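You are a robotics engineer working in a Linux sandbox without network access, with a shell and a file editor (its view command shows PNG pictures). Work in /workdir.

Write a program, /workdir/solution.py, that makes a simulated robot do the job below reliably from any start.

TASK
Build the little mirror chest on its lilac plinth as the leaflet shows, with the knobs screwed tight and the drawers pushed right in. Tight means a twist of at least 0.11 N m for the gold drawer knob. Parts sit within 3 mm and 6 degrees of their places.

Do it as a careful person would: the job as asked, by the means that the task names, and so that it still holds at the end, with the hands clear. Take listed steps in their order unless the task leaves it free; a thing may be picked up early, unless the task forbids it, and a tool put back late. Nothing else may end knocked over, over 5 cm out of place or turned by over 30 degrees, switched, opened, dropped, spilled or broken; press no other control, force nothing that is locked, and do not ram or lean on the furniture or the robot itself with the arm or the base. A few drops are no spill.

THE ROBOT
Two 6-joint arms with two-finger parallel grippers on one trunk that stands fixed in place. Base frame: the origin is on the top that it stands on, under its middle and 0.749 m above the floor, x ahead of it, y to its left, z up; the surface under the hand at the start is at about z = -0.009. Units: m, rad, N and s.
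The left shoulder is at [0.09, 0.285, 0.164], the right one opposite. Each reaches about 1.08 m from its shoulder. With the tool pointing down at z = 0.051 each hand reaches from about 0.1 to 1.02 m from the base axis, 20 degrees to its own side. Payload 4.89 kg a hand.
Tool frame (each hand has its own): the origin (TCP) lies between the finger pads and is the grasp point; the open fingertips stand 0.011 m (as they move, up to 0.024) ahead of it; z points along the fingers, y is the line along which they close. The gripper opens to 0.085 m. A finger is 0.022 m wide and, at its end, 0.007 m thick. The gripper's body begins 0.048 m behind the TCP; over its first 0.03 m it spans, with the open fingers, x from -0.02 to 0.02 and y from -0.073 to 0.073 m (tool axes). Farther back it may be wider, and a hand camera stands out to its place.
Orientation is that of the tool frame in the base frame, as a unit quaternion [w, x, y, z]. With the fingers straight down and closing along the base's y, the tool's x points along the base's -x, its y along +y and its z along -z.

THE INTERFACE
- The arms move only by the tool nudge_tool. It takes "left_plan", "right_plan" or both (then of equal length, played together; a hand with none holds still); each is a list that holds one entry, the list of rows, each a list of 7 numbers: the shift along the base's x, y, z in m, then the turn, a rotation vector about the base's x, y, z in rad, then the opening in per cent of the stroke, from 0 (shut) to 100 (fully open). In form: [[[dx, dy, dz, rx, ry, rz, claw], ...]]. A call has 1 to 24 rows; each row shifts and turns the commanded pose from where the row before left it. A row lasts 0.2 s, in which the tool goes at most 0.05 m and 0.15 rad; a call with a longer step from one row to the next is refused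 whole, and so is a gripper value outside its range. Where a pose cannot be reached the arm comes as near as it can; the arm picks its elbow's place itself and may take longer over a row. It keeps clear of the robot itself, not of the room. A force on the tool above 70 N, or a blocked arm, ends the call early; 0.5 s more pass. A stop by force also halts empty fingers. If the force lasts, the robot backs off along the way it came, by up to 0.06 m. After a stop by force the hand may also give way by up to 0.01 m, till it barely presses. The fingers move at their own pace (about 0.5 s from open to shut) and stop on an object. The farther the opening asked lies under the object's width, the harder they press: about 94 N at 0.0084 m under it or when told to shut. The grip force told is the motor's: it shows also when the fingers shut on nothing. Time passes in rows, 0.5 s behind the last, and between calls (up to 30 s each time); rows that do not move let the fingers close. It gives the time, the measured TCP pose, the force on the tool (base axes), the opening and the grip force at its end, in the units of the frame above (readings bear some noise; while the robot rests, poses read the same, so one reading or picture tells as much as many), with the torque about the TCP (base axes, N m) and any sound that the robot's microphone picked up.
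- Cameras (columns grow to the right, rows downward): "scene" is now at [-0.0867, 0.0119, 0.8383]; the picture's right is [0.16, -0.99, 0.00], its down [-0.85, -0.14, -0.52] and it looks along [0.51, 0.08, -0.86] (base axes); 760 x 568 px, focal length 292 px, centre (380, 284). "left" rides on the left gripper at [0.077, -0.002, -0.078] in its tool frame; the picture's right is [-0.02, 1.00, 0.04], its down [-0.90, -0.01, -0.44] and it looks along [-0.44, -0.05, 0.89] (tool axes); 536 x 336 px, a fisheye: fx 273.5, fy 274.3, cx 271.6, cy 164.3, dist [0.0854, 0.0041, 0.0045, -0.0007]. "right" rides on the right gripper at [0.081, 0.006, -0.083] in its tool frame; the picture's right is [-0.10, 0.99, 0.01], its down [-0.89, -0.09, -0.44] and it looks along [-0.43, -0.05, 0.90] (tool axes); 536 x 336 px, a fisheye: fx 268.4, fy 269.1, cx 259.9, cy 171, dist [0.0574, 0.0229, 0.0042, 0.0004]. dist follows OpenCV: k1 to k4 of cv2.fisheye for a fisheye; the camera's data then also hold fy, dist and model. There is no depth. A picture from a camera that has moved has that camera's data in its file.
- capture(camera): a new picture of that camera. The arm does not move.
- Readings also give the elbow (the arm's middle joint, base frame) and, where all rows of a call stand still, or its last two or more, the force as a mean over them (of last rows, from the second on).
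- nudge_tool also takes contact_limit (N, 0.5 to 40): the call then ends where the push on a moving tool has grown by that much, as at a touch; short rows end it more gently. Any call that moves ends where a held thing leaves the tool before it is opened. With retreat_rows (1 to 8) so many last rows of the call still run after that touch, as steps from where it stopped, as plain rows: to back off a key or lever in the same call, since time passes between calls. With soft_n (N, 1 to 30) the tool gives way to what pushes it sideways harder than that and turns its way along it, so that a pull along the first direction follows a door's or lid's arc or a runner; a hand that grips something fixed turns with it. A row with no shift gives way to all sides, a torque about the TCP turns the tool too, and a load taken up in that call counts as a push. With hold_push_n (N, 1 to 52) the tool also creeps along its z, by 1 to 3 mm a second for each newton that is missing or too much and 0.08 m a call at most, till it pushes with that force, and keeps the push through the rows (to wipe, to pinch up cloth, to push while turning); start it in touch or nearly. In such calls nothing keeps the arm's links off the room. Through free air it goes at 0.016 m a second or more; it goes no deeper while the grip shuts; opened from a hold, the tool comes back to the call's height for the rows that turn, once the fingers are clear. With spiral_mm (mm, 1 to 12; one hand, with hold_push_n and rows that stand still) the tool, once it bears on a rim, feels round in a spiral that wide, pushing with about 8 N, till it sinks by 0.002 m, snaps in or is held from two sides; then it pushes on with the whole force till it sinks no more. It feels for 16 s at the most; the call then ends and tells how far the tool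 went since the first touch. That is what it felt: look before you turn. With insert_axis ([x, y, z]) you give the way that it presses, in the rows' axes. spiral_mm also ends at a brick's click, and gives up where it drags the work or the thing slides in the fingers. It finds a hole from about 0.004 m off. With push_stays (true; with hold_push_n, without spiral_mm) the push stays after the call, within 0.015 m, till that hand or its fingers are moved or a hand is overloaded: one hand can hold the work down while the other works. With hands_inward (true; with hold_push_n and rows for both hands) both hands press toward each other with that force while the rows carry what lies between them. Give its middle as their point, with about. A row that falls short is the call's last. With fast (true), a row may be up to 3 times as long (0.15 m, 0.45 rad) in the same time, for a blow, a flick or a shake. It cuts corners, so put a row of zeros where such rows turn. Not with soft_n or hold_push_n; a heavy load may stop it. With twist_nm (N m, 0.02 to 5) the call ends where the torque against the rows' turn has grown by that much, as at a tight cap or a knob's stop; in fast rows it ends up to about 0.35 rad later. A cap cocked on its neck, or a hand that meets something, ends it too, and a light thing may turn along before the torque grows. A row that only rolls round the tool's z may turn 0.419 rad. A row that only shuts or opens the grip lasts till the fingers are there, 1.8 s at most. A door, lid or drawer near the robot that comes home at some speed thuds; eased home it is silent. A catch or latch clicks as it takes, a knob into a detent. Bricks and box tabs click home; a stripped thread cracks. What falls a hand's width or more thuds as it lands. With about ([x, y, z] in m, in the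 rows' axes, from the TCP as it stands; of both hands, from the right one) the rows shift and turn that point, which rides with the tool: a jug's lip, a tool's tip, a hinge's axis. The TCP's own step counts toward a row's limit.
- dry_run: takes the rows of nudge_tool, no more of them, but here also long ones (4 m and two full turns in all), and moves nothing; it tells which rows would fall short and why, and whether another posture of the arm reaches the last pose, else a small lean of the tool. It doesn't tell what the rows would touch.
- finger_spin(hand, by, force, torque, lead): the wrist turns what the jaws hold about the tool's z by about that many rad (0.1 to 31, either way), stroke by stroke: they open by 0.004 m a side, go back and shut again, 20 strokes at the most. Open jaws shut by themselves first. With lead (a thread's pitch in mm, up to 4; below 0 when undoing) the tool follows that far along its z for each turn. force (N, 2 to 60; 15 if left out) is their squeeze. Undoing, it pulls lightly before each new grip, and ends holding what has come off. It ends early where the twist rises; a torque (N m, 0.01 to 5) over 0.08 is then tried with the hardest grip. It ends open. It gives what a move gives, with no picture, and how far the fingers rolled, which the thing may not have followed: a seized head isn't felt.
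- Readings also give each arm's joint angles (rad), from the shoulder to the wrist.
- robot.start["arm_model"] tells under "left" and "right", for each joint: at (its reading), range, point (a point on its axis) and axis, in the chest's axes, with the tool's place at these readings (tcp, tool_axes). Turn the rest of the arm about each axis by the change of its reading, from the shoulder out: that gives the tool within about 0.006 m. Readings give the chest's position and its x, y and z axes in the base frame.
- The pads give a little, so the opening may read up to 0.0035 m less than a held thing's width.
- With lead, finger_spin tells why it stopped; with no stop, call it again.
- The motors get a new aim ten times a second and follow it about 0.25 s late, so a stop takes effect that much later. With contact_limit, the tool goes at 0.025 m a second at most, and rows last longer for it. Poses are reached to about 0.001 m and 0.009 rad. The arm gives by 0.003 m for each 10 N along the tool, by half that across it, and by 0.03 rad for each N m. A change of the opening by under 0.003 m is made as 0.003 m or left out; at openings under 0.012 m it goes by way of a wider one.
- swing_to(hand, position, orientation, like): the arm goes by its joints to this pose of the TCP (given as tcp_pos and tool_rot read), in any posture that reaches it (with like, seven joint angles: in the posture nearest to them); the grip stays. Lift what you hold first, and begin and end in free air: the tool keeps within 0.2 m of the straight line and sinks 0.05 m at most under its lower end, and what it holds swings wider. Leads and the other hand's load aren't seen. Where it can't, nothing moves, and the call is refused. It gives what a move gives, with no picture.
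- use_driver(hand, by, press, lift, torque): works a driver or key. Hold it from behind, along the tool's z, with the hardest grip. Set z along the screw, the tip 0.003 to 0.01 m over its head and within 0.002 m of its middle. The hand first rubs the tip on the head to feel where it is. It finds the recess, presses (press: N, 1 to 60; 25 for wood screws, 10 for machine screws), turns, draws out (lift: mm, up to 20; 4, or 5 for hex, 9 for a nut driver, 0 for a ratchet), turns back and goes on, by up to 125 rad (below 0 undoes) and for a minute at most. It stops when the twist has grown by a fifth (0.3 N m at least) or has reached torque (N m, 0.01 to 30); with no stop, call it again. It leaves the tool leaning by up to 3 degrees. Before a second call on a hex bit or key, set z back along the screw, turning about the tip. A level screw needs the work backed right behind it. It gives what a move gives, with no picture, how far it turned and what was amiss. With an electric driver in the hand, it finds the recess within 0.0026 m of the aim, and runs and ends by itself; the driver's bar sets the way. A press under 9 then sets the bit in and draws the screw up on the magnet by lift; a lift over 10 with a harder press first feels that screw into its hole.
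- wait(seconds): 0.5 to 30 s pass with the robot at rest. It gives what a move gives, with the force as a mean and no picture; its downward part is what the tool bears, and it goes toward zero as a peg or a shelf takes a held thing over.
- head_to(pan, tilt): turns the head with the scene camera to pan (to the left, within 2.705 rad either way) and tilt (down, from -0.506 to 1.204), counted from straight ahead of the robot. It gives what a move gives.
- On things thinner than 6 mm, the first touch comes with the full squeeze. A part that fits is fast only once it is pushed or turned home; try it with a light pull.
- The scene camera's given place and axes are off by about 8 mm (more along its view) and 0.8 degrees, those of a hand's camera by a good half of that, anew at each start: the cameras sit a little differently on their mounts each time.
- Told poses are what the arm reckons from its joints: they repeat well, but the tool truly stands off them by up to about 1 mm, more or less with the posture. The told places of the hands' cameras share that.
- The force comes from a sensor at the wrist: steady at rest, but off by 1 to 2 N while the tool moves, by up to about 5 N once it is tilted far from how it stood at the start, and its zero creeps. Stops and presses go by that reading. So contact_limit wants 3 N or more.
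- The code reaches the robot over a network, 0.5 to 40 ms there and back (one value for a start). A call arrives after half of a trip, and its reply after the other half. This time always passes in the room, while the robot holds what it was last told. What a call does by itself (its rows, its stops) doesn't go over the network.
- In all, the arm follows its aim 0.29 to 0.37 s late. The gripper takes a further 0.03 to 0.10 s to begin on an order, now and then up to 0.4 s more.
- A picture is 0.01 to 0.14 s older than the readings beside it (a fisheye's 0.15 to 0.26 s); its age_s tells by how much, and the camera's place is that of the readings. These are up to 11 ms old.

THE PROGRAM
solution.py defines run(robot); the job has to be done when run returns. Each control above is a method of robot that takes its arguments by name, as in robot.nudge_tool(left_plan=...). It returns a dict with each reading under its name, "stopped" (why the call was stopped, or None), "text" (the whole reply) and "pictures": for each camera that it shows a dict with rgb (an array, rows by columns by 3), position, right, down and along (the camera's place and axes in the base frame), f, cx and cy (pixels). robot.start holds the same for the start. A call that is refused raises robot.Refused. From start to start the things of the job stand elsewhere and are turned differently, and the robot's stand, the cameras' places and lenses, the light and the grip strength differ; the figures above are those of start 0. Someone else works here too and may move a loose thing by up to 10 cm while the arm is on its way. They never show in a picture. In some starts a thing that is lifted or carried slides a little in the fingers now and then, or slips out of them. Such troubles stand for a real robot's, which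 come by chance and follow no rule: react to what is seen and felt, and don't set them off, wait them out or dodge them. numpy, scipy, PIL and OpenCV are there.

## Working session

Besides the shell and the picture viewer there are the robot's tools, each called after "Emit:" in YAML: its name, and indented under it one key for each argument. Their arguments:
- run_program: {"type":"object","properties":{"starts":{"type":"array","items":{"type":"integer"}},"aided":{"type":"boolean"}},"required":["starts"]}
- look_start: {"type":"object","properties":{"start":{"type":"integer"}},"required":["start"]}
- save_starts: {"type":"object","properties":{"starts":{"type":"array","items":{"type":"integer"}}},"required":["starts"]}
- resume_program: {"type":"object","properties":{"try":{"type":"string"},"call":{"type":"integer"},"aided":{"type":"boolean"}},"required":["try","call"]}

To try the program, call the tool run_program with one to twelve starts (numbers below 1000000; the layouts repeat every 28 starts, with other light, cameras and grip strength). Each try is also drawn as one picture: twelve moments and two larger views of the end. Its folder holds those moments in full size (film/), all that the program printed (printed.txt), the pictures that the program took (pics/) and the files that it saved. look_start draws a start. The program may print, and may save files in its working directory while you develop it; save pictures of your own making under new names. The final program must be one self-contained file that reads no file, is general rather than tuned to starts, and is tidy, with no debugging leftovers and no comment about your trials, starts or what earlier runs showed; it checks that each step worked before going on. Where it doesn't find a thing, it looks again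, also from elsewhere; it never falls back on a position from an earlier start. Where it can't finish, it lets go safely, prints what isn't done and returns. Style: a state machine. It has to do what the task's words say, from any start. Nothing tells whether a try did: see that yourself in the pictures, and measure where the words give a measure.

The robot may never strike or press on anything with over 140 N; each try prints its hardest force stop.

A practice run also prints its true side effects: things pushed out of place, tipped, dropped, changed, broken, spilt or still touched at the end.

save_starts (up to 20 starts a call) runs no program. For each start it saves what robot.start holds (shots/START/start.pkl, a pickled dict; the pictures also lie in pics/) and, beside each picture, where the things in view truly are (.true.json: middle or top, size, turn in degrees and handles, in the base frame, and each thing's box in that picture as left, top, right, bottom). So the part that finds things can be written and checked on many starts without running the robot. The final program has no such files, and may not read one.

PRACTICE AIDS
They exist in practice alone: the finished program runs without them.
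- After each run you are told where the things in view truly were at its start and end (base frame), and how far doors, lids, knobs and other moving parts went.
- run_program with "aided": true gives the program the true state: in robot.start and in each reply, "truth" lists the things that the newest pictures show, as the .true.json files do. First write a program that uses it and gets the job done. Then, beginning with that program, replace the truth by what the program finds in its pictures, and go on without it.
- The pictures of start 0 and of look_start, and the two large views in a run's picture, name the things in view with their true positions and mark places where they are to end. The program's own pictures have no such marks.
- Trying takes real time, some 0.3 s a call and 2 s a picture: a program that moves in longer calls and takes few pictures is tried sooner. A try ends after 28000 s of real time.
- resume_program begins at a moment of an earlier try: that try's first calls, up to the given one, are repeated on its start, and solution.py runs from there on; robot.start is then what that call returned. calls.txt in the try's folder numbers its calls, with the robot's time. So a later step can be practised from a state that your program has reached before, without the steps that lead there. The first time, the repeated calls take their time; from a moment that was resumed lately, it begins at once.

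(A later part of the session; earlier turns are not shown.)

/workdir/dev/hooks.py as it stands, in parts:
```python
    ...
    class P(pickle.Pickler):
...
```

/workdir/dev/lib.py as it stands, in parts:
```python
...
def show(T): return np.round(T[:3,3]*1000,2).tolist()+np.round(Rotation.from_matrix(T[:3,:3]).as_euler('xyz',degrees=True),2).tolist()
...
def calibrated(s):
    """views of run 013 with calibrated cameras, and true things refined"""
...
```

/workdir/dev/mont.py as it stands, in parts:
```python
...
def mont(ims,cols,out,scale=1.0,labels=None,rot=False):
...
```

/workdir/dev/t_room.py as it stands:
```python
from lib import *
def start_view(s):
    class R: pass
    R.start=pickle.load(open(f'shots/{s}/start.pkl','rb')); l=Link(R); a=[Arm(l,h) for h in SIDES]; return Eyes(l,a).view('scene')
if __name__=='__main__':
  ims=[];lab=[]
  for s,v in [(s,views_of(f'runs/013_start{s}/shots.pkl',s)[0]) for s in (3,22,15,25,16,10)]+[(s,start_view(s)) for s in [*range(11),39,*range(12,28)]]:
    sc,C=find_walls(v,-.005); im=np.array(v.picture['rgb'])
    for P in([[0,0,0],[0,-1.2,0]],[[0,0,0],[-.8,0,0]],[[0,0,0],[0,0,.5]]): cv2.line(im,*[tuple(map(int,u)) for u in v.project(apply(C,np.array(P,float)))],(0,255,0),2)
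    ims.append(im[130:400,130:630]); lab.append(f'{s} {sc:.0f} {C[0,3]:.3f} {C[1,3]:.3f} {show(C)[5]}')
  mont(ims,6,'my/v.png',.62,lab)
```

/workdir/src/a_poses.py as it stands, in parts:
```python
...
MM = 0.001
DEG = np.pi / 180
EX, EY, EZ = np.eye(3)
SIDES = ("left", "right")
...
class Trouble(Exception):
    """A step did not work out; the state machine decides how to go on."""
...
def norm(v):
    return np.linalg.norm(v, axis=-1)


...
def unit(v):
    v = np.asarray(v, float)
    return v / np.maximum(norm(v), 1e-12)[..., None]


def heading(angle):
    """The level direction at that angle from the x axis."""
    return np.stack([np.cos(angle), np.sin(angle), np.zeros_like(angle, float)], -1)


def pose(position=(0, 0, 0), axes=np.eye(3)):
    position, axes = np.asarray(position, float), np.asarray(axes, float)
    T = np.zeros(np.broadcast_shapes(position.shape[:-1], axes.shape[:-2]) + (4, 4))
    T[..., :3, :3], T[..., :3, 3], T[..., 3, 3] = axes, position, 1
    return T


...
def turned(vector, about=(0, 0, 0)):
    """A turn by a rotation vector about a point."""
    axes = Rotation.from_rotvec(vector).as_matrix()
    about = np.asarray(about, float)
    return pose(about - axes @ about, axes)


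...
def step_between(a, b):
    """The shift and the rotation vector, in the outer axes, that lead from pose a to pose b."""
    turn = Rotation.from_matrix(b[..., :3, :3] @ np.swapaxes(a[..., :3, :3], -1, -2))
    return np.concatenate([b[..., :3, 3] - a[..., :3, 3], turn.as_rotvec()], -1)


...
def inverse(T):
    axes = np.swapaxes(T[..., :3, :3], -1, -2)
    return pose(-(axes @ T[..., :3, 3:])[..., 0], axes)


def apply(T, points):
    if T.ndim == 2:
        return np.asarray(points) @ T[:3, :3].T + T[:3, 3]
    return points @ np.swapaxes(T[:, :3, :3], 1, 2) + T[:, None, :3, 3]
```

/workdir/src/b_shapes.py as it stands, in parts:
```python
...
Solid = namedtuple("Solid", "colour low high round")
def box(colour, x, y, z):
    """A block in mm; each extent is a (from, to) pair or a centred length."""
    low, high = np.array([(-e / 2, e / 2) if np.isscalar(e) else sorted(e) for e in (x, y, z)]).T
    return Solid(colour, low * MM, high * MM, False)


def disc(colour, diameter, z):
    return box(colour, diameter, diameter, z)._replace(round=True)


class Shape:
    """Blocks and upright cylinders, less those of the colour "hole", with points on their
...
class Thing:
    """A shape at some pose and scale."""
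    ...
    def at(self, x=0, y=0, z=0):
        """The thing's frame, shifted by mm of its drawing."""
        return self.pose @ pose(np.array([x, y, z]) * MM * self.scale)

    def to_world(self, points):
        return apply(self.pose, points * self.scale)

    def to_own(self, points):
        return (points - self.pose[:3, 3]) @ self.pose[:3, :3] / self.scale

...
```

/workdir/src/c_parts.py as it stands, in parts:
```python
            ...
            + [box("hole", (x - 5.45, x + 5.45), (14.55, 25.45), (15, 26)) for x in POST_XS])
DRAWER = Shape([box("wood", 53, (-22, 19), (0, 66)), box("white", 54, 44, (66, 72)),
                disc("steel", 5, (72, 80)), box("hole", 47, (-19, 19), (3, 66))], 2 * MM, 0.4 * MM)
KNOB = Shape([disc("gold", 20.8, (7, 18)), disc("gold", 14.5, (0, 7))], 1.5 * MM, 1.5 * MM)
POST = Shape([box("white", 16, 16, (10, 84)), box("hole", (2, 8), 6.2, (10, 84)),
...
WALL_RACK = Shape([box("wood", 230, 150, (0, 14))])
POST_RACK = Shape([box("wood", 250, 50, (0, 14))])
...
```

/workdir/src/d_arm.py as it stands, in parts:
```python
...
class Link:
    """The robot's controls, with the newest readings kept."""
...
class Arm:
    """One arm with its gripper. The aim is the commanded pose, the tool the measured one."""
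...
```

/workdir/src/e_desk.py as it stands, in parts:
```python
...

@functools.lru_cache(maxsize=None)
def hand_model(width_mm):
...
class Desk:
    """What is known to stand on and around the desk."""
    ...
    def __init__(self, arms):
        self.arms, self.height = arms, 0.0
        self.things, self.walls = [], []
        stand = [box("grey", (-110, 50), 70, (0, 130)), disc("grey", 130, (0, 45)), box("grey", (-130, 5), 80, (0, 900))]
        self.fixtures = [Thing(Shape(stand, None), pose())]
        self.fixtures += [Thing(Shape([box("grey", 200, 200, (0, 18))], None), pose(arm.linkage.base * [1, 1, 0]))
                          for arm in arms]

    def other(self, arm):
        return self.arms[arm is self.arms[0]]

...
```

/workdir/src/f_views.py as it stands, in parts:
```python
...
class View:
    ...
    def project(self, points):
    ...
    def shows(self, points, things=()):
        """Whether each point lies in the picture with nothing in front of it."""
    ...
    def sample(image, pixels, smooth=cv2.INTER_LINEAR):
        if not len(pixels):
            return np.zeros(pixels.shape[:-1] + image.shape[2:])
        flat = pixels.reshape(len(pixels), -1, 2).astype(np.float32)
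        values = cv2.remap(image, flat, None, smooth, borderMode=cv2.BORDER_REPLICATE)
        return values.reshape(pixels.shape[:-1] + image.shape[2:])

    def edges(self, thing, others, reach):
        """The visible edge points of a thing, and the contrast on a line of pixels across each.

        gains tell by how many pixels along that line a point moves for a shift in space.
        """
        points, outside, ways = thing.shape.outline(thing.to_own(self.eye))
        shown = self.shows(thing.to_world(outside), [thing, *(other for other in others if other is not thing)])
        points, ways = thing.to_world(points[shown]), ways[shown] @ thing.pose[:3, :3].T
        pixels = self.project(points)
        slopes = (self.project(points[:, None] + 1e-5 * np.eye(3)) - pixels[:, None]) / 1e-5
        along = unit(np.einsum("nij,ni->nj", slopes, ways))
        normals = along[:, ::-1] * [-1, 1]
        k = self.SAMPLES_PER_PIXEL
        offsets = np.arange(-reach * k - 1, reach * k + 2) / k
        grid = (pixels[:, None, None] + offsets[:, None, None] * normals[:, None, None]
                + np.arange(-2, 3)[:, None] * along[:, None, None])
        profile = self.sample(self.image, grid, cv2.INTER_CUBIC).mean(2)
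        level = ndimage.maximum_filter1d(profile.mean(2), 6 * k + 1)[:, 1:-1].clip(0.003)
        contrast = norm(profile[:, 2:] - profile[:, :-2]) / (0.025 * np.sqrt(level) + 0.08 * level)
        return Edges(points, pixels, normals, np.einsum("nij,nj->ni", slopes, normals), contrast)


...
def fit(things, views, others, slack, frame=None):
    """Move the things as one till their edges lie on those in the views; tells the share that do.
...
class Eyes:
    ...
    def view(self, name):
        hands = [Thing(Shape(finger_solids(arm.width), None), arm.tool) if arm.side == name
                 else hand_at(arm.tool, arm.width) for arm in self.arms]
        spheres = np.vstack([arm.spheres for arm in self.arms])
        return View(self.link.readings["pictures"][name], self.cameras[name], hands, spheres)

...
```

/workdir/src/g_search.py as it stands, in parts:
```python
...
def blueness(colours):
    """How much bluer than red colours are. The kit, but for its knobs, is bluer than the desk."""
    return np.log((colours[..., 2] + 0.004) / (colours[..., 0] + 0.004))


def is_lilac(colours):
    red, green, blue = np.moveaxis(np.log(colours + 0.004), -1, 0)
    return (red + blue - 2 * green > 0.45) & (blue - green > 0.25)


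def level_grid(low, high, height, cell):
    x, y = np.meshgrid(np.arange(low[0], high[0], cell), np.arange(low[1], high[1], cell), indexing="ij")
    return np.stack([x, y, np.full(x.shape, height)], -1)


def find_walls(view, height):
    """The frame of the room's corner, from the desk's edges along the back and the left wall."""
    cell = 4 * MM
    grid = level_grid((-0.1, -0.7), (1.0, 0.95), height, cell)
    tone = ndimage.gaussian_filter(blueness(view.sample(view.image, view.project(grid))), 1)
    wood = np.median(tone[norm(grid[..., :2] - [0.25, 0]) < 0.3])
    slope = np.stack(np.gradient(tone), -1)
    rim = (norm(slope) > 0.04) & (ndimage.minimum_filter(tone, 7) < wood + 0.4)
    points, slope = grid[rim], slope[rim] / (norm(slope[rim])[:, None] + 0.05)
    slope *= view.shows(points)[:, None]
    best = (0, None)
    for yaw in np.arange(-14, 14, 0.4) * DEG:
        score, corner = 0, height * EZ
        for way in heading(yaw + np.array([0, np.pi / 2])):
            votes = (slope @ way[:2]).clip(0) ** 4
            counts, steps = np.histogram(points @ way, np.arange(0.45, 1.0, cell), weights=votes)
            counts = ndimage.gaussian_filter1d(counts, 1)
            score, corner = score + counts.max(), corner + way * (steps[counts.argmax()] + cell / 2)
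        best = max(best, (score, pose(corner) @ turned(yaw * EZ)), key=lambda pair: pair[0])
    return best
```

View /workdir/my/v.png

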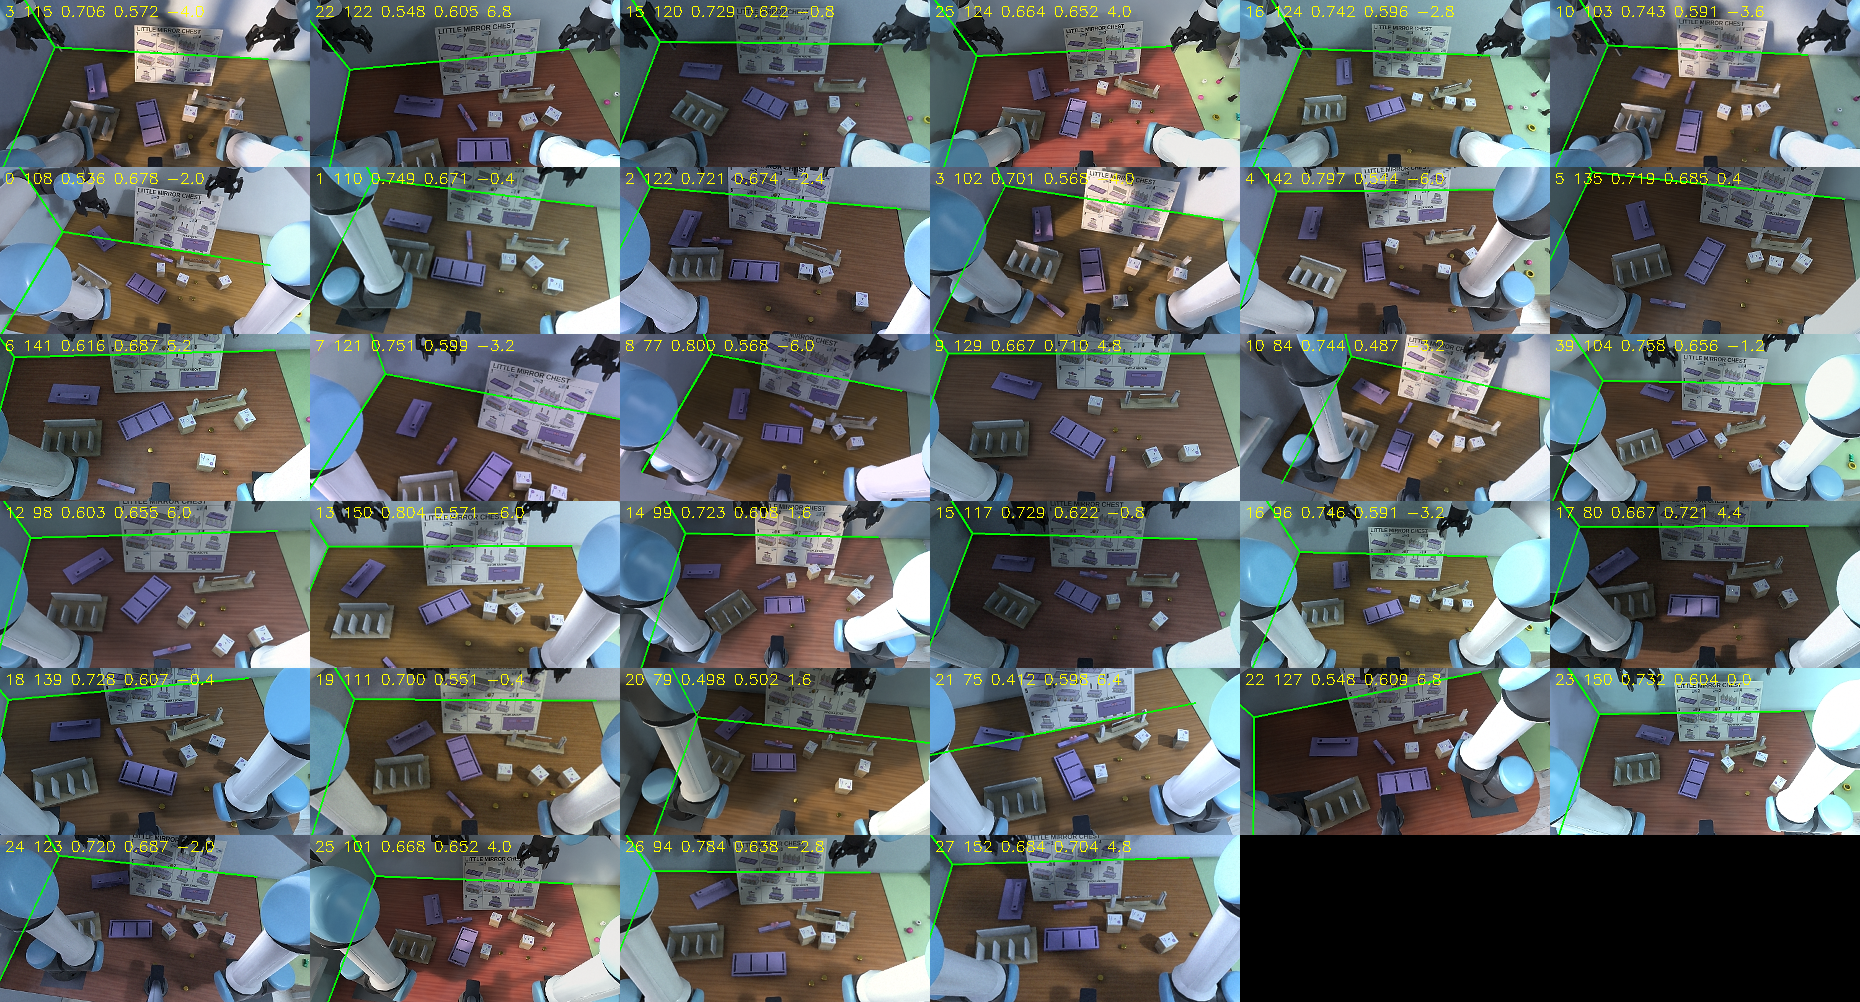

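```bash
cd /workdir && python3 - <<'EOF'
p='src/g_search.py'; s=open(p).read()
s=s.replace('''            score, corner = score + counts.max(), corner + way * (steps[counts.argmax()] + cell / 2)
''','''            outermost = np.flatnonzero((counts > 0.35 * counts.max()) & (counts == ndimage.maximum_filter1d(counts, 15)))[-1]
            score, corner = score + counts[outermost], corner + way * (steps[outermost] + cell / 2)
''')
open(p,'w').write(s)
EOF
cat > dev/q.py <<'EOF'
from t_room import *
ims=[];lab=[]
for s in [*range(11),39,*range(12,28)]:
    v=start_view(s); sc,C=find_walls(v,-.005)
    g=apply(C,level_grid((-.3,-1.05),(.35,-.3),0,.003)); im=v.sample(np.asarray(v.picture['rgb']),v.project(g))[::-1,::-1].copy()
    for x in(-.2,0,.2):
        for y in(-.9,-.7,-.5): cv2.circle(im,(int((-.3-y)/.003),int((.35-x)/.003)),2,(0,255,0),-1)
    ims.append(im); lab.append(f'{s} {C[0,3]:.3f} {C[1,3]:.3f} {show(C)[5]}')
mont(ims,7,'my/v.png',.9,lab)
EOF
python3 dev/q.py
```

```text
(no output)
```

View /workdir/my/v.png

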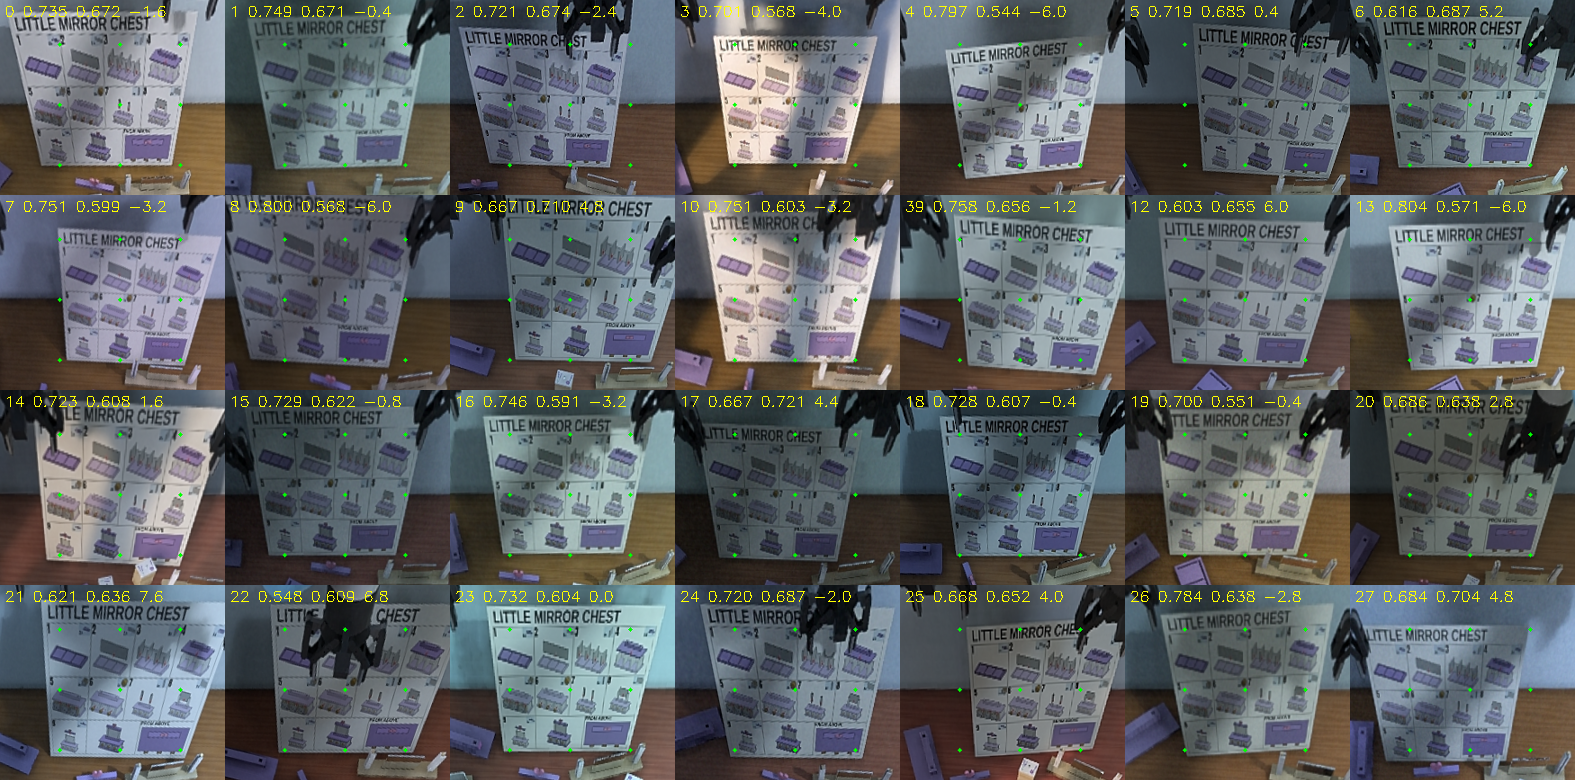

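```bash
cd /workdir && python3 - <<'EOF'
p='src/g_search.py'; s=open(p).read()
i=s.index('def find_walls')
s=s[:i]+'''def find_room(view, height):
    """The frames of the room's corner and of the leaflet's foot, from where the desk's wood ends."""
    cell = 4 * MM
    grid = level_grid((-0.1, -0.7), (1.0, 0.95), height, cell)
    tone = ndimage.gaussian_filter(blueness(view.sample(view.image, view.project(grid))), 1)
    wood = np.median(tone[norm(grid[..., :2] - [0.25, 0]) < 0.3])
    slope = np.stack([*np.gradient(tone), 0 * tone], -1)
    rim = (norm(slope) > 0.04) & (ndimage.minimum_filter(tone, 7) < wood + 0.4)
    rim[rim] = view.shows(grid[rim])
    points, slope = grid[rim], slope[rim] / (norm(slope[rim])[:, None] + 0.05)

    def border(angle, near, far, share):
        """The strength and the distance of the outermost strong border across that direction."""
        way = heading(angle)
        votes, steps = np.histogram(points @ way, np.arange(near, far, cell), weights=(slope @ way).clip(0) ** 4)
        votes = ndimage.gaussian_filter1d(votes, 1)
        k = np.flatnonzero((votes >= share * votes.max()) & (votes == ndimage.maximum_filter1d(votes, 15)))[-1]
        return votes[k], steps[k] + cell / 2

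    angles = np.arange(-16, 16, 0.4) * DEG
    walls = np.array([[border(angle + turn, 0.45, 1.0, 0.35) for turn in (0, np.pi / 2)] for angle in angles])
    k = walls[..., 0].sum(1).argmax()
    feet = np.array([border(angle, walls[k, 0, 1] - 0.29, walls[k, 0, 1] - 0.12, 1) for angle in angles])
    j = feet[:, 0].argmax()
    if min(*walls[k, :, 0], feet[j, 0]) < 8:
        raise Trouble("the desk's edges were not seen")
    foot = turned(angles[j] * EZ) @ pose((feet[j, 1], 0, height))
    across, along, _ = apply(inverse(foot), points[slope @ foot[:3, 0] > 0.5]).T
    return turned(angles[k] * EZ) @ pose((*walls[k, :, 1], height)), foot @ pose(EY * np.median(along[np.abs(across) < cell]))


def room_things(corner, foot):
    """The two walls and the leaning leaflet, each with a margin."""
    walls = Shape([box("wall", (-20, 300), 4000, 4000), box("wall", 4000, (-20, 300), 4000)], None)
    card = Shape([box("wall", (-12, 200), 540, (-50, 360))], None)
    return [Thing(walls, corner), Thing(card, foot @ turned(EY * 32 * DEG))]
'''
open(p,'w').write(s)
EOF
cat > dev/q.py <<'EOF'
from t_room import *
print([ (s,)+tuple(np.round(show(inverse(C)@F))[[0,1,5]].astype(int).tolist()) for s in [*range(11),39,*range(12,28)] for C,F in [find_room(start_view(s),-.005)]])
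ims=[];lab=[]
def wire(im,v,t,col):
    for m,h,r in zip(t.shape.middles,t.shape.halves,t.shape.round):
        sh=Shape([Solid('x',m-h,m+h,r)],.012); P=t.to_world(sh.edge_points); P=P[(P[:,2]>-.012)&((P-v.eye)@v.pose[:3,2]>.05)]
        for u in v.project(P): cv2.circle(im,tuple(map(int,u)),1,col,-1)
for s in(22,16):
    V,T,p=calibrated(s); C,F=find_room(V[0],p.pose[2,3]); R=room_things(C,F)
    class R0: pass
    R0.start=pickle.load(open(f'shots/{s}/start.pkl','rb')); l=Link(R0); D=Desk([Arm(l,h) for h in SIDES])
    def best(P,n): return sorted(V[1:],key=lambda v:-v.shows(P).mean())[:n]
    for v in best(apply(F,np.array([[.17,y,.26] for y in np.linspace(-.22,.22,9)]+[[.09,y,.13] for y in(-.22,.22)])),3)+best(np.array([[0,0,0],[0,0,.1],[-.1,0,0],[-.05,0,.15],[.03,0,.12]]),3):
        im=np.array(v.picture['rgb']); wire(im,v,R[1],(0,255,0)); [wire(im,v,f,(255,0,0)) for f in D.fixtures]; ims.append(im); lab.append(f'{s} {V.index(v)} {v.side} {v.name}')
mont(ims,3,'my/v.png',1,lab)
EOF
python3 dev/q.py
```

```text
[(0, -204, -642, 0), (1, -212, -678, 2), (2, -204, -624, -3), (3, -196, -680, 0), (4, -230, -716, 5), (5, -232, -757, -4), (6, -212, -682, 0), (7, -215, -696, -5), (8, -218, -630, -3), (9, -204, -714, 0), (10, -208, -668, 0), (39, -236, -742, -5), (12, -222, -655, -2), (13, -231, -715, 1), (14, -230, -632, -3), (15, -273, -662, -5), (16, -199, -676, 1), (17, -219, -658, -3), (18, -205, -696, -1), (19, -201, -633, -1), (20, -205, -689, -1), (21, -226, -640, -1), (22, -215, -701, -3), (23, -208, -632, 0), (24, -227, -676, -1), (25, -213, -739, 4), (26, -215, -678, 4), (27, -292, -583, 9)]
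```

View /workdir/my/v.png

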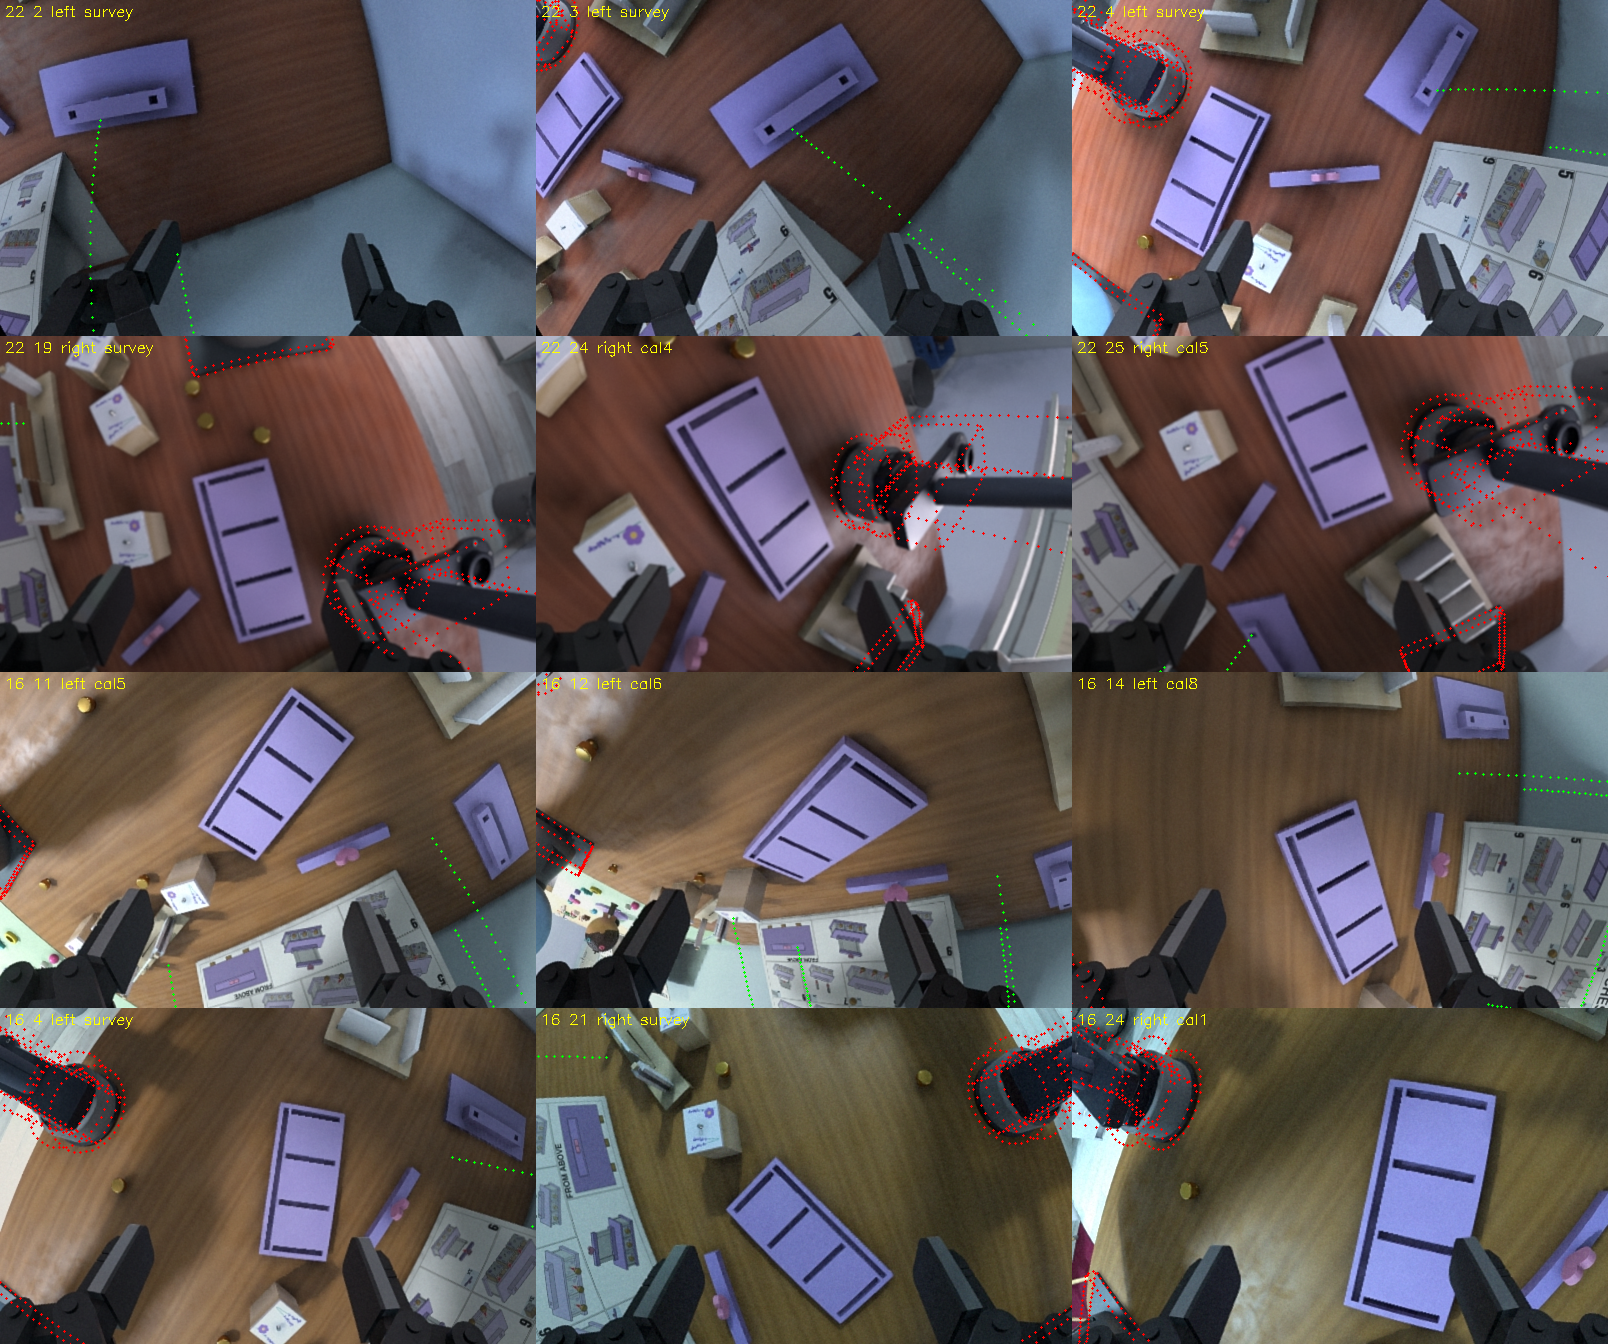

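```bash
cd /workdir && python3 - <<'EOF'
p='src/g_search.py'; s=open(p).read()
i=s.index('def find_room')
s=s[:i]+'''def find_room(view, height):
    """The room's corner and the leaflet on its stand, from where the desk's wood ends."""
    cell = 4 * MM
    grid = level_grid((-0.1, -0.7), (1.0, 0.95), height, cell)
    tone = ndimage.gaussian_filter(blueness(view.colours(grid)), 1)
    wood = np.median(tone[norm(grid[..., :2] - [0.25, 0]) < 0.3])
    slope = np.stack([*np.gradient(tone), 0 * tone], -1)
    rim = (norm(slope) > 0.04) & (ndimage.minimum_filter(tone, 7) < wood + 0.4)
    rim[rim] = view.shows(grid[rim])
    beyond = np.roll(ndimage.minimum_filter1d(tone, 25, 0), -15, 0)
    slope[..., 0] *= (beyond > np.roll(tone, 2, 0) + 0.1) | (slope[..., 0] < slope[..., 1])
    points, slope = grid[rim], slope[rim] / (norm(slope[rim])[:, None] + 0.05)

    def border(angle, near, far, share):
        """The strength and the distance of the outermost strong border across that direction."""
        way = heading(angle)
        votes, steps = np.histogram(points @ way, np.arange(near, far, cell), weights=(slope @ way).clip(0) ** 4)
        votes = ndimage.gaussian_filter1d(votes, 1)
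        k = np.flatnonzero((votes >= share * votes.max()) & (votes == ndimage.maximum_filter1d(votes, 15)))[-1]
        return votes[k], steps[k] + cell / 2

    angles = np.arange(-16, 16, 0.4) * DEG
    walls = np.array([[border(angle + turn, 0.45, 1.0, 0.35) for turn in (0, np.pi / 2)] for angle in angles])
    k = walls[..., 0].sum(1).argmax()
    feet = np.array([border(angle, walls[k, 0, 1] - 0.32, walls[k, 0, 1] - 0.12, 1) for angle in angles])
    j = feet[:, 0].argmax()
    if min(*walls[k, :, 0], feet[j, 0]) < 8:
        raise Trouble("the desk's edges were not seen")
    corner = Thing(CORNER, turned(angles[k] * EZ) @ pose((*walls[k, :, 1], height)))
    return corner, find_leaflet(view, turned(angles[j] * EZ) @ pose((feet[j, 1], 0, height)))


def find_leaflet(view, foot):
    """The leaflet that leans back from the y axis of the given frame."""
    face = foot @ turned(EY * LEAFLET_LEAN)
    grid = level_grid((0.01, -0.5), (0.1, 0.5), 0, 4 * MM)[..., ::-1]
    steps = np.median(ndimage.gaussian_filter1d(blueness(view.colours(apply(face, grid))), 1.5, order=1), 0)
    ys = grid[0, :, 1] / MM
    scores = (steps[:, None] - steps) * (np.abs(ys - ys[:, None] - 420) < 90)
    right, left = ys[list(np.unravel_index(scores.argmax(), scores.shape))]
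    return Thing(Shape([box("wall", (-12, 200), (right - 10, left + 10), (-20, 0.85 * (left - right)))], None), face)
'''
open(p,'w').write(s)
p='src/f_views.py'; s=open(p).read()
s=s.replace('''    def edges(self, thing''','''    def colours(self, points):
        return self.sample(self.image, self.project(points))

    def edges(self, thing''')
open(p,'w').write(s)
p='src/e_desk.py'; s=open(p).read()
s=s.replace('''@functools.lru_cache''','''CORNER = Shape([box("wall", (-20, 300), 4000, 4000), box("wall", 4000, (-20, 300), 4000)], None)
POLE = Shape([box("grey", (-110, 45), 70, (0, 130)), disc("grey", 120, (-20, 45)), box("grey", (-110, -20), 70, (0, 900))], None)
BASE_PLATE = Shape([box("grey", 200, 200, (-20, 18))], None)
LEAFLET_LEAN = 32 * DEG


@functools.lru_cache''')
a=s.index('        stand = [box'); b=s.index('    def other')
s=s[:a]+'''        self.fixtures = [Thing(POLE, pose()), *(Thing(BASE_PLATE, pose(arm.linkage.base * [1, 1, 0])) for arm in arms)]

'''+s[b:]
open(p,'w').write(s)
EOF
cat > dev/q.py <<'EOF'
from t_room import *
ims=[];lab=[]
for s in [*range(11),39,*range(12,28)]:
    v=start_view(s); C,L=find_room(v,-.005); im=np.array(v.picture['rgb']); lo,hi=L.shape.low,L.shape.high
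    u=v.project(L.to_world(np.array([[0,lo[1]+.01,0],[0,hi[1]-.01,0],[0,hi[1]-.01,hi[2]],[0,lo[1]+.01,hi[2]]]))); cv2.polylines(im,[np.int32(u.round())],True,(0,255,0),1)
    c=u.mean(0); ims.append(cv2.getRectSubPix(im,(220,160),tuple(c))); lab.append(f'{s} {hi[1]-lo[1]-.02:.3f}')
mont(ims,7,'my/v.png',1,lab)
for s in(22,16,3,15):
    V,T,p=calibrated(s); C,L=find_room(V[0],p.pose[2,3]); lo,hi=L.shape.low/MM,L.shape.high/MM
    t=Thing(Shape([box('w',(0,.2),(lo[1]+10,hi[1]-10),(0,260))],.008),L.pose); q=fit([t],V,T,np.r_[.015,.015,.001,.001,.15,.03],L.pose); print(s,q,np.arcsin(t.pose[2,0])/DEG,np.round(step_between(L.pose,t.pose)*1000))
EOF
python3 dev/q.py
```

```text
22 0.7781690123097404 -29.80273675456641 [ -3.  -3.   5.   4. -38.  -1.]
16 0.5905209011533826 -29.824770479773495 [  4.  -5.   1.   1. -38.   4.]
3 0.6308319968065769 -28.812621923502004 [  4.  -5.   0.  -8. -55.  -9.]
15 0.7443082304756611 -29.486406980355675 [ -3.  -3.   5.   2. -44.   5.]
```

View /workdir/my/v.png

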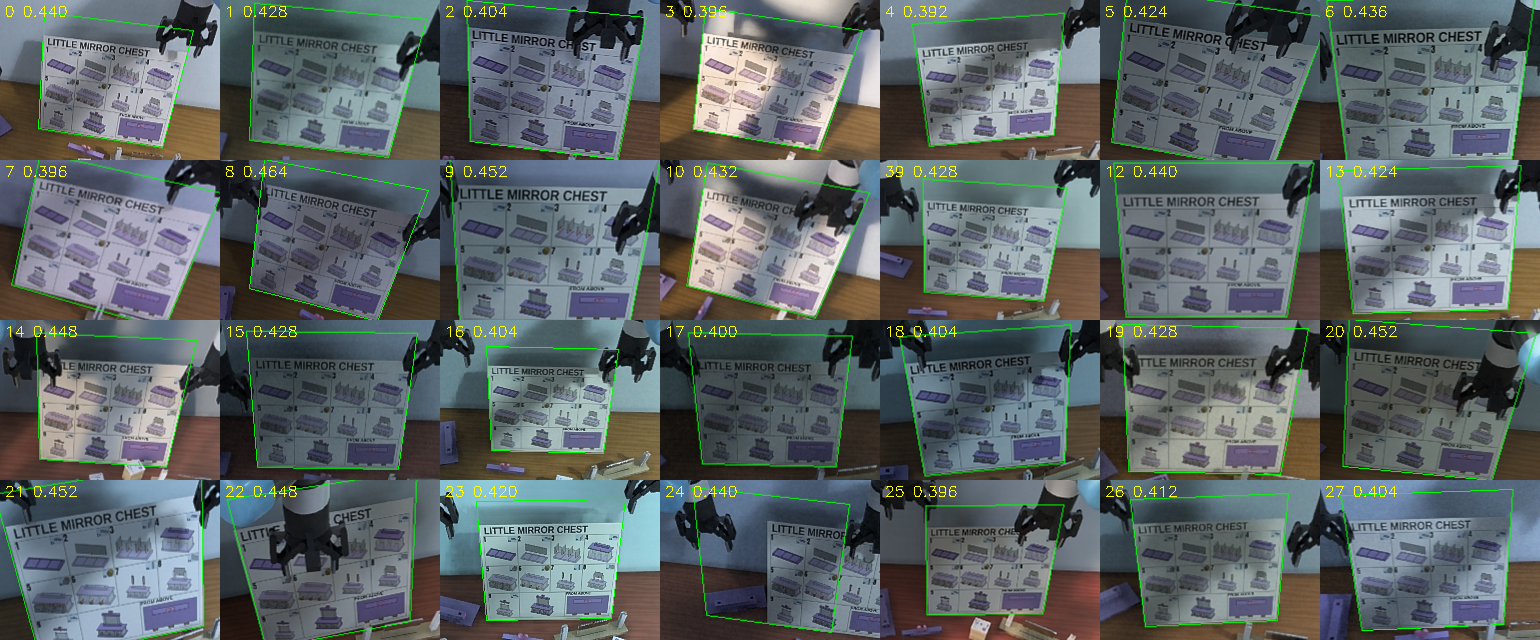

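```bash
cd /workdir && python3 - <<'EOF'
p='src/g_search.py'; s=open(p).read()
i=s.index('def find_leaflet')
s=s[:i]+'''def find_leaflet(view, foot):
    """The leaflet that leans back from the y axis of the given frame."""
    face = foot @ turned(EY * LEAFLET_LEAN)
    grid = level_grid((0.01, -0.5), (0.11, 0.5), 0, 4 * MM)[..., ::-1]
    colours = view.colours(apply(face, grid))
    tone = np.where(is_lilac(colours), np.percentile(blueness(colours), 20), blueness(colours))
    steps = ndimage.gaussian_filter1d(np.percentile(tone, 70, 0), 1.5, order=1)
    ys = grid[0, :, 1] / MM
    scores = np.outer(steps.clip(0), -steps) * (np.abs(ys - ys[:, None] - 430) < 70)
    right, left = ys[list(np.unravel_index(scores.argmax(), scores.shape))]
    return Thing(Shape([box("wall", (-14, 200), (right - 12, left + 12), (-20, 0.8 * (left - right)))], None), face)


class Chart:
    """Outlines in the views, laid onto a level plane over part of the desk."""

    CELL = 2 * MM

    def __init__(self, views, low, high, height, any_colour):
        self.grid = level_grid(low, high, height, self.CELL)
        self.order = 2 if any_colour else 1
        size, coarse = self.grid.shape[1::-1], self.grid[2::5, 2::5]
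        field, total = 0, 0
        for view in views:
            rays = coarse - view.eye
            weight = view.shows(coarse.reshape(-1, 3)).reshape(rays.shape[:2]) * unit(rays)[..., 2] ** 2 / norm(rays)
            weight = cv2.resize(ndimage.minimum_filter(weight, 3), size)
            part = ndimage.find_objects((weight > 0).astype(int))
            if part:
                slopes = np.zeros(weight.shape, np.complex64)
                slopes[part[0]] = self.slopes(view.colours(self.grid[part[0]]))
                field, total = field + weight * slopes, total + weight
        self.spectrum = np.fft.fft2(ndimage.gaussian_filter(field / (total + 0.3) + np.zeros(size[::-1]), 0.7))

    def slopes(self, colours):
        """The way of the colour's change as a complex number of up to unit length (its angle
        doubled where the change may have either sign)."""
        layers = np.log(colours + 0.004) if self.order == 2 else blueness(colours)[..., None]
        slope = ndimage.sobel(layers, 0, axes=(0, 1)) + 1j * ndimage.sobel(layers, 1, axes=(0, 1))
        slope = (slope ** self.order).mean(2)
        return slope / (np.abs(slope) + 0.5 ** self.order)
EOF
python3 -c "import scipy,numpy,cv2;print(scipy.__version__,numpy.__version__,cv2.__version__)"
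```

```text
1.16.1 2.3.5 4.12.0  File "<stdin>", line 3
    s=s[:i]+'''def find_leaflet(view, foot):
            ^
SyntaxError: unterminated triple-quoted string literal (detected at line 43)
```

```bash
cd /workdir && python3 - <<'EOF'
p='src/g_search.py'; s=open(p).read()
i=s.index('def find_leaflet')
s=s[:i]+'''def find_leaflet(view, foot):
    """The leaflet that leans back from the y axis of the given frame."""
    face = foot @ turned(EY * LEAFLET_LEAN)
    grid = level_grid((0.01, -0.5), (0.11, 0.5), 0, 4 * MM)[..., ::-1]
    colours = view.colours(apply(face, grid))
    tone = np.where(is_lilac(colours), np.percentile(blueness(colours), 20), blueness(colours))
    steps = ndimage.gaussian_filter1d(np.percentile(tone, 70, 0), 1.5, order=1)
    ys = grid[0, :, 1] / MM
    scores = np.outer(steps.clip(0), -steps) * (np.abs(ys - ys[:, None] - 430) < 70)
    right, left = ys[list(np.unravel_index(scores.argmax(), scores.shape))]
    return Thing(Shape([box("wall", (-14, 200), (right - 12, left + 12), (-20, 0.8 * (left - right)))], None), face)


def outline_map(views, grid, order):
    """How the colour changes across a level grid, as complex numbers of up to unit length.

    With order 1 they point to the bluer side. With order 2 any change counts, and their angle is
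    doubled, so that its sign does not matter.
    """
    coarse = grid[2::5, 2::5]
    field, total = np.zeros(grid.shape[:2], complex), 0.3
    for view in views:
        rays = coarse - view.eye
        weight = view.shows(coarse.reshape(-1, 3)).reshape(rays.shape[:2]) * unit(rays)[..., 2] ** 2 / norm(rays)
        weight = cv2.resize(ndimage.minimum_filter(weight, 3), grid.shape[1::-1])
        total = total + weight
        for part in ndimage.find_objects((weight > 0).astype(int)):
            colours = view.colours(grid[part])
            layers = blueness(colours)[..., None] if order == 1 else np.log(colours + 0.004)
            along_x, along_y = np.gradient(layers, axis=(0, 1))
            slope = ((along_x + 1j * along_y) ** order).mean(2)
            field[part] += weight[part] * slope / (np.abs(slope) + 0.08 ** order)
    return field / total


def likely_spots(views, half, is_round, height, region, count):
    """The poses at which the outline of a level face with these half sizes stands out best."""
    cell, order = 2 * MM, 2 if is_round else 1
    reach = cell * (round(norm(half) / cell) + 3)
    grid = level_grid(region[0] - reach, region[1] + reach, height, cell)
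    field = outline_map(views, grid, order).astype(np.complex64)
    patch = level_grid([-reach] * 2, [reach + cell / 2] * 2, 0, cell)
    yaws = np.arange(0, np.pi, np.pi if is_round else 2.5 * cell / norm(half))
    scores = []
    for yaw in yaws:
        own = np.abs(apply(turned(-yaw * EZ), patch)[..., :2])
        depth = (half[0] - norm(own) if is_round else (half - own).min(2)) / cell
        along_x, along_y = np.gradient(depth)
        rim = (along_x + 1j * along_y) ** order * np.exp(-0.5 * order * depth ** 2)
        rim /= np.abs(rim).sum()
        scores.append(cv2.filter2D(field.real, -1, rim.real) + cv2.filter2D(field.imag, -1, rim.imag))
    best, yaw = np.max(scores, 0), yaws[np.argmax(scores, 0)]
    peaks = np.argwhere(best == ndimage.maximum_filter(best, round(norm(half) / cell) + 5))
    peaks = peaks[np.argsort(-best[tuple(peaks.T)])[:count]]
    return [(pose(grid[i, j]) @ turned(yaw[i, j] * EZ), best[i, j]) for i, j in peaks]
'''
open(p,'w').write(s)
p='src/e_desk.py'; s=open(p).read(); s=s.replace('32 * DEG','30 * DEG'); open(p,'w').write(s)
p='src/c_parts.py'; s=open(p).read(); s=s.replace('box("wood", 53, (-22, 19), (0, 66))','box("wood", 53, (-22, 19), (0, 71))').replace('disc("gold", 20.8, (7, 18)), disc("gold", 14.5, (0, 7))','disc("gold", 20.3, (7, 17.8)), disc("gold", 14.7, (0, 7))'); open(p,'w').write(s)
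EOF
cat >> dev/lib.py <<'EOF'
def with_racks(T):
    by={t.key:t for t in T}; lw=by['long']; side=np.sign(lw.to_own(by['short'].middle)[1]); R=[Thing(WALL_RACK,lw.at(0,side*54.7,-5),lw.scale),Thing(POST_RACK,by['pane'].at(0,0,-5),lw.scale)]
    R[0].key,R[1].key='wrack','prack'; return T+R
EOF
cat > dev/q.py <<'EOF'
from t_room import *
print([(s,round(find_room(start_view(s),-.005)[1].shape.halves[0,1]*2000-24)) for s in [*range(11),39,*range(12,28)]])
for s in(3,22,15,25,16,10):
    V,T,p=calibrated(s); T=with_racks(T); by={t.key:t for t in T}; h=p.pose[2,3]
    for nm,W in(('scene',V[:1]),('surv',[v for v in V if v.name=='survey'])):
        out=[]; t0=time.time()
        for k in('plinth','chest top','wrack','prack','rail','floral','knob'):
            sh=by[k].shape; n=3 if k in('floral','knob') else 1
            S=likely_spots(W,sh.halves[0,:2]*p.scale,sh.round[0],h+sh.solids[0].high[2]*p.scale,np.array([[-.05,-.5],[.68,.55]]),n+2)
            out.append(k[:6]+':'+' '.join(('*' if any(norm((t.middle-P[:3,3])[:2])<.01 for t in T if t.key==k) else '')+'%d'%(100*q) for P,q in S))
        print(s,nm,' | '.join(out),'%.1fs'%(time.time()-t0))
EOF
python3 dev/q.py
```

```text
[(0, 440), (1, 428), (2, 404), (3, 396), (4, 392), (5, 424), (6, 436), (7, 396), (8, 464), (9, 452), (10, 432), (39, 428), (12, 440), (13, 424), (14, 444), (15, 428), (16, 404), (17, 400), (18, 404), (19, 424), (20, 452), (21, 452), (22, 448), (23, 420), (24, 444), (25, 396), (26, 416), (27, 404)]
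3 scene plinth:*50 48 26 | chest :48 *46 25 | wrack:26 24 *23 | prack:*29 29 28 | rail:*51 36 33 | floral:*50 *43 *43 43 40 | knob:*53 44 42 39 38 11.1s
3 surv plinth:*63 56 31 | chest :*66 55 33 | wrack:*37 32 27 | prack:*45 34 31 | rail:*51 43 39 | floral:*62 *59 *54 41 40 | knob:*58 48 46 45 *43 12.0s
22 scene plinth:53 *51 26 | chest :*51 49 27 | wrack:30 *29 25 | prack:*35 29 28 | rail:*48 39 39 | floral:*48 *45 *42 37 35 | knob:40 36 35 33 33 10.7s
22 surv plinth:67 *60 30 | chest :*73 54 33 | wrack:31 *31 31 | prack:*47 37 34 | rail:*56 49 48 | floral:*58 *56 *53 39 39 | knob:71 *69 *54 47 45 12.7s
15 scene plinth:*44 40 25 | chest :44 *39 24 | wrack:25 *25 20 | prack:*27 25 24 | rail:39 39 *37 | floral:*42 *39 38 *37 35 | knob:*38 35 34 34 *33 8.5s
15 surv plinth:*64 63 38 | chest :*63 61 42 | wrack:*49 30 29 | prack:*48 33 32 | rail:*48 42 42 | floral:*59 *57 *54 38 36 | knob:*64 *63 52 49 49 10.2s
25 scene plinth:*53 51 30 | chest :51 *50 31 | wrack:*28 26 25 | prack:*35 27 26 | rail:*44 33 32 | floral:*51 *49 45 *40 34 | knob:*38 31 31 31 30 8.8s
25 surv plinth:*63 61 40 | chest :*71 61 44 | wrack:*38 31 30 | prack:*54 34 34 | rail:*53 43 42 | floral:*67 *59 *57 40 34 | knob:*61 60 *52 46 46 10.2s
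16 scene plinth:*47 45 30 | chest :46 *44 29 | wrack:28 26 25 | prack:29 27 27 | rail:44 44 *42 | floral:45 *45 *40 *38 37 | knob:37 *37 35 35 34 8.5s
16 surv plinth:*67 58 40 | chest :*66 64 43 | wrack:*50 31 29 | prack:*58 35 34 | rail:*54 40 40 | floral:*65 *64 *64 38 37 | knob:*59 46 *45 43 40 10.1s
10 scene plinth:*50 44 27 | chest :48 *43 27 | wrack:27 25 *25 | prack:*29 28 28 | rail:*44 41 40 | floral:*44 43 *41 *39 33 | knob:38 35 34 34 33 9.0s
10 surv plinth:65 *64 37 | chest :*67 62 38 | wrack:*50 31 29 | prack:*47 34 33 | rail:*54 42 42 | floral:*60 *59 *58 40 39 | knob:*57 *56 *51 46 44 10.5s
```

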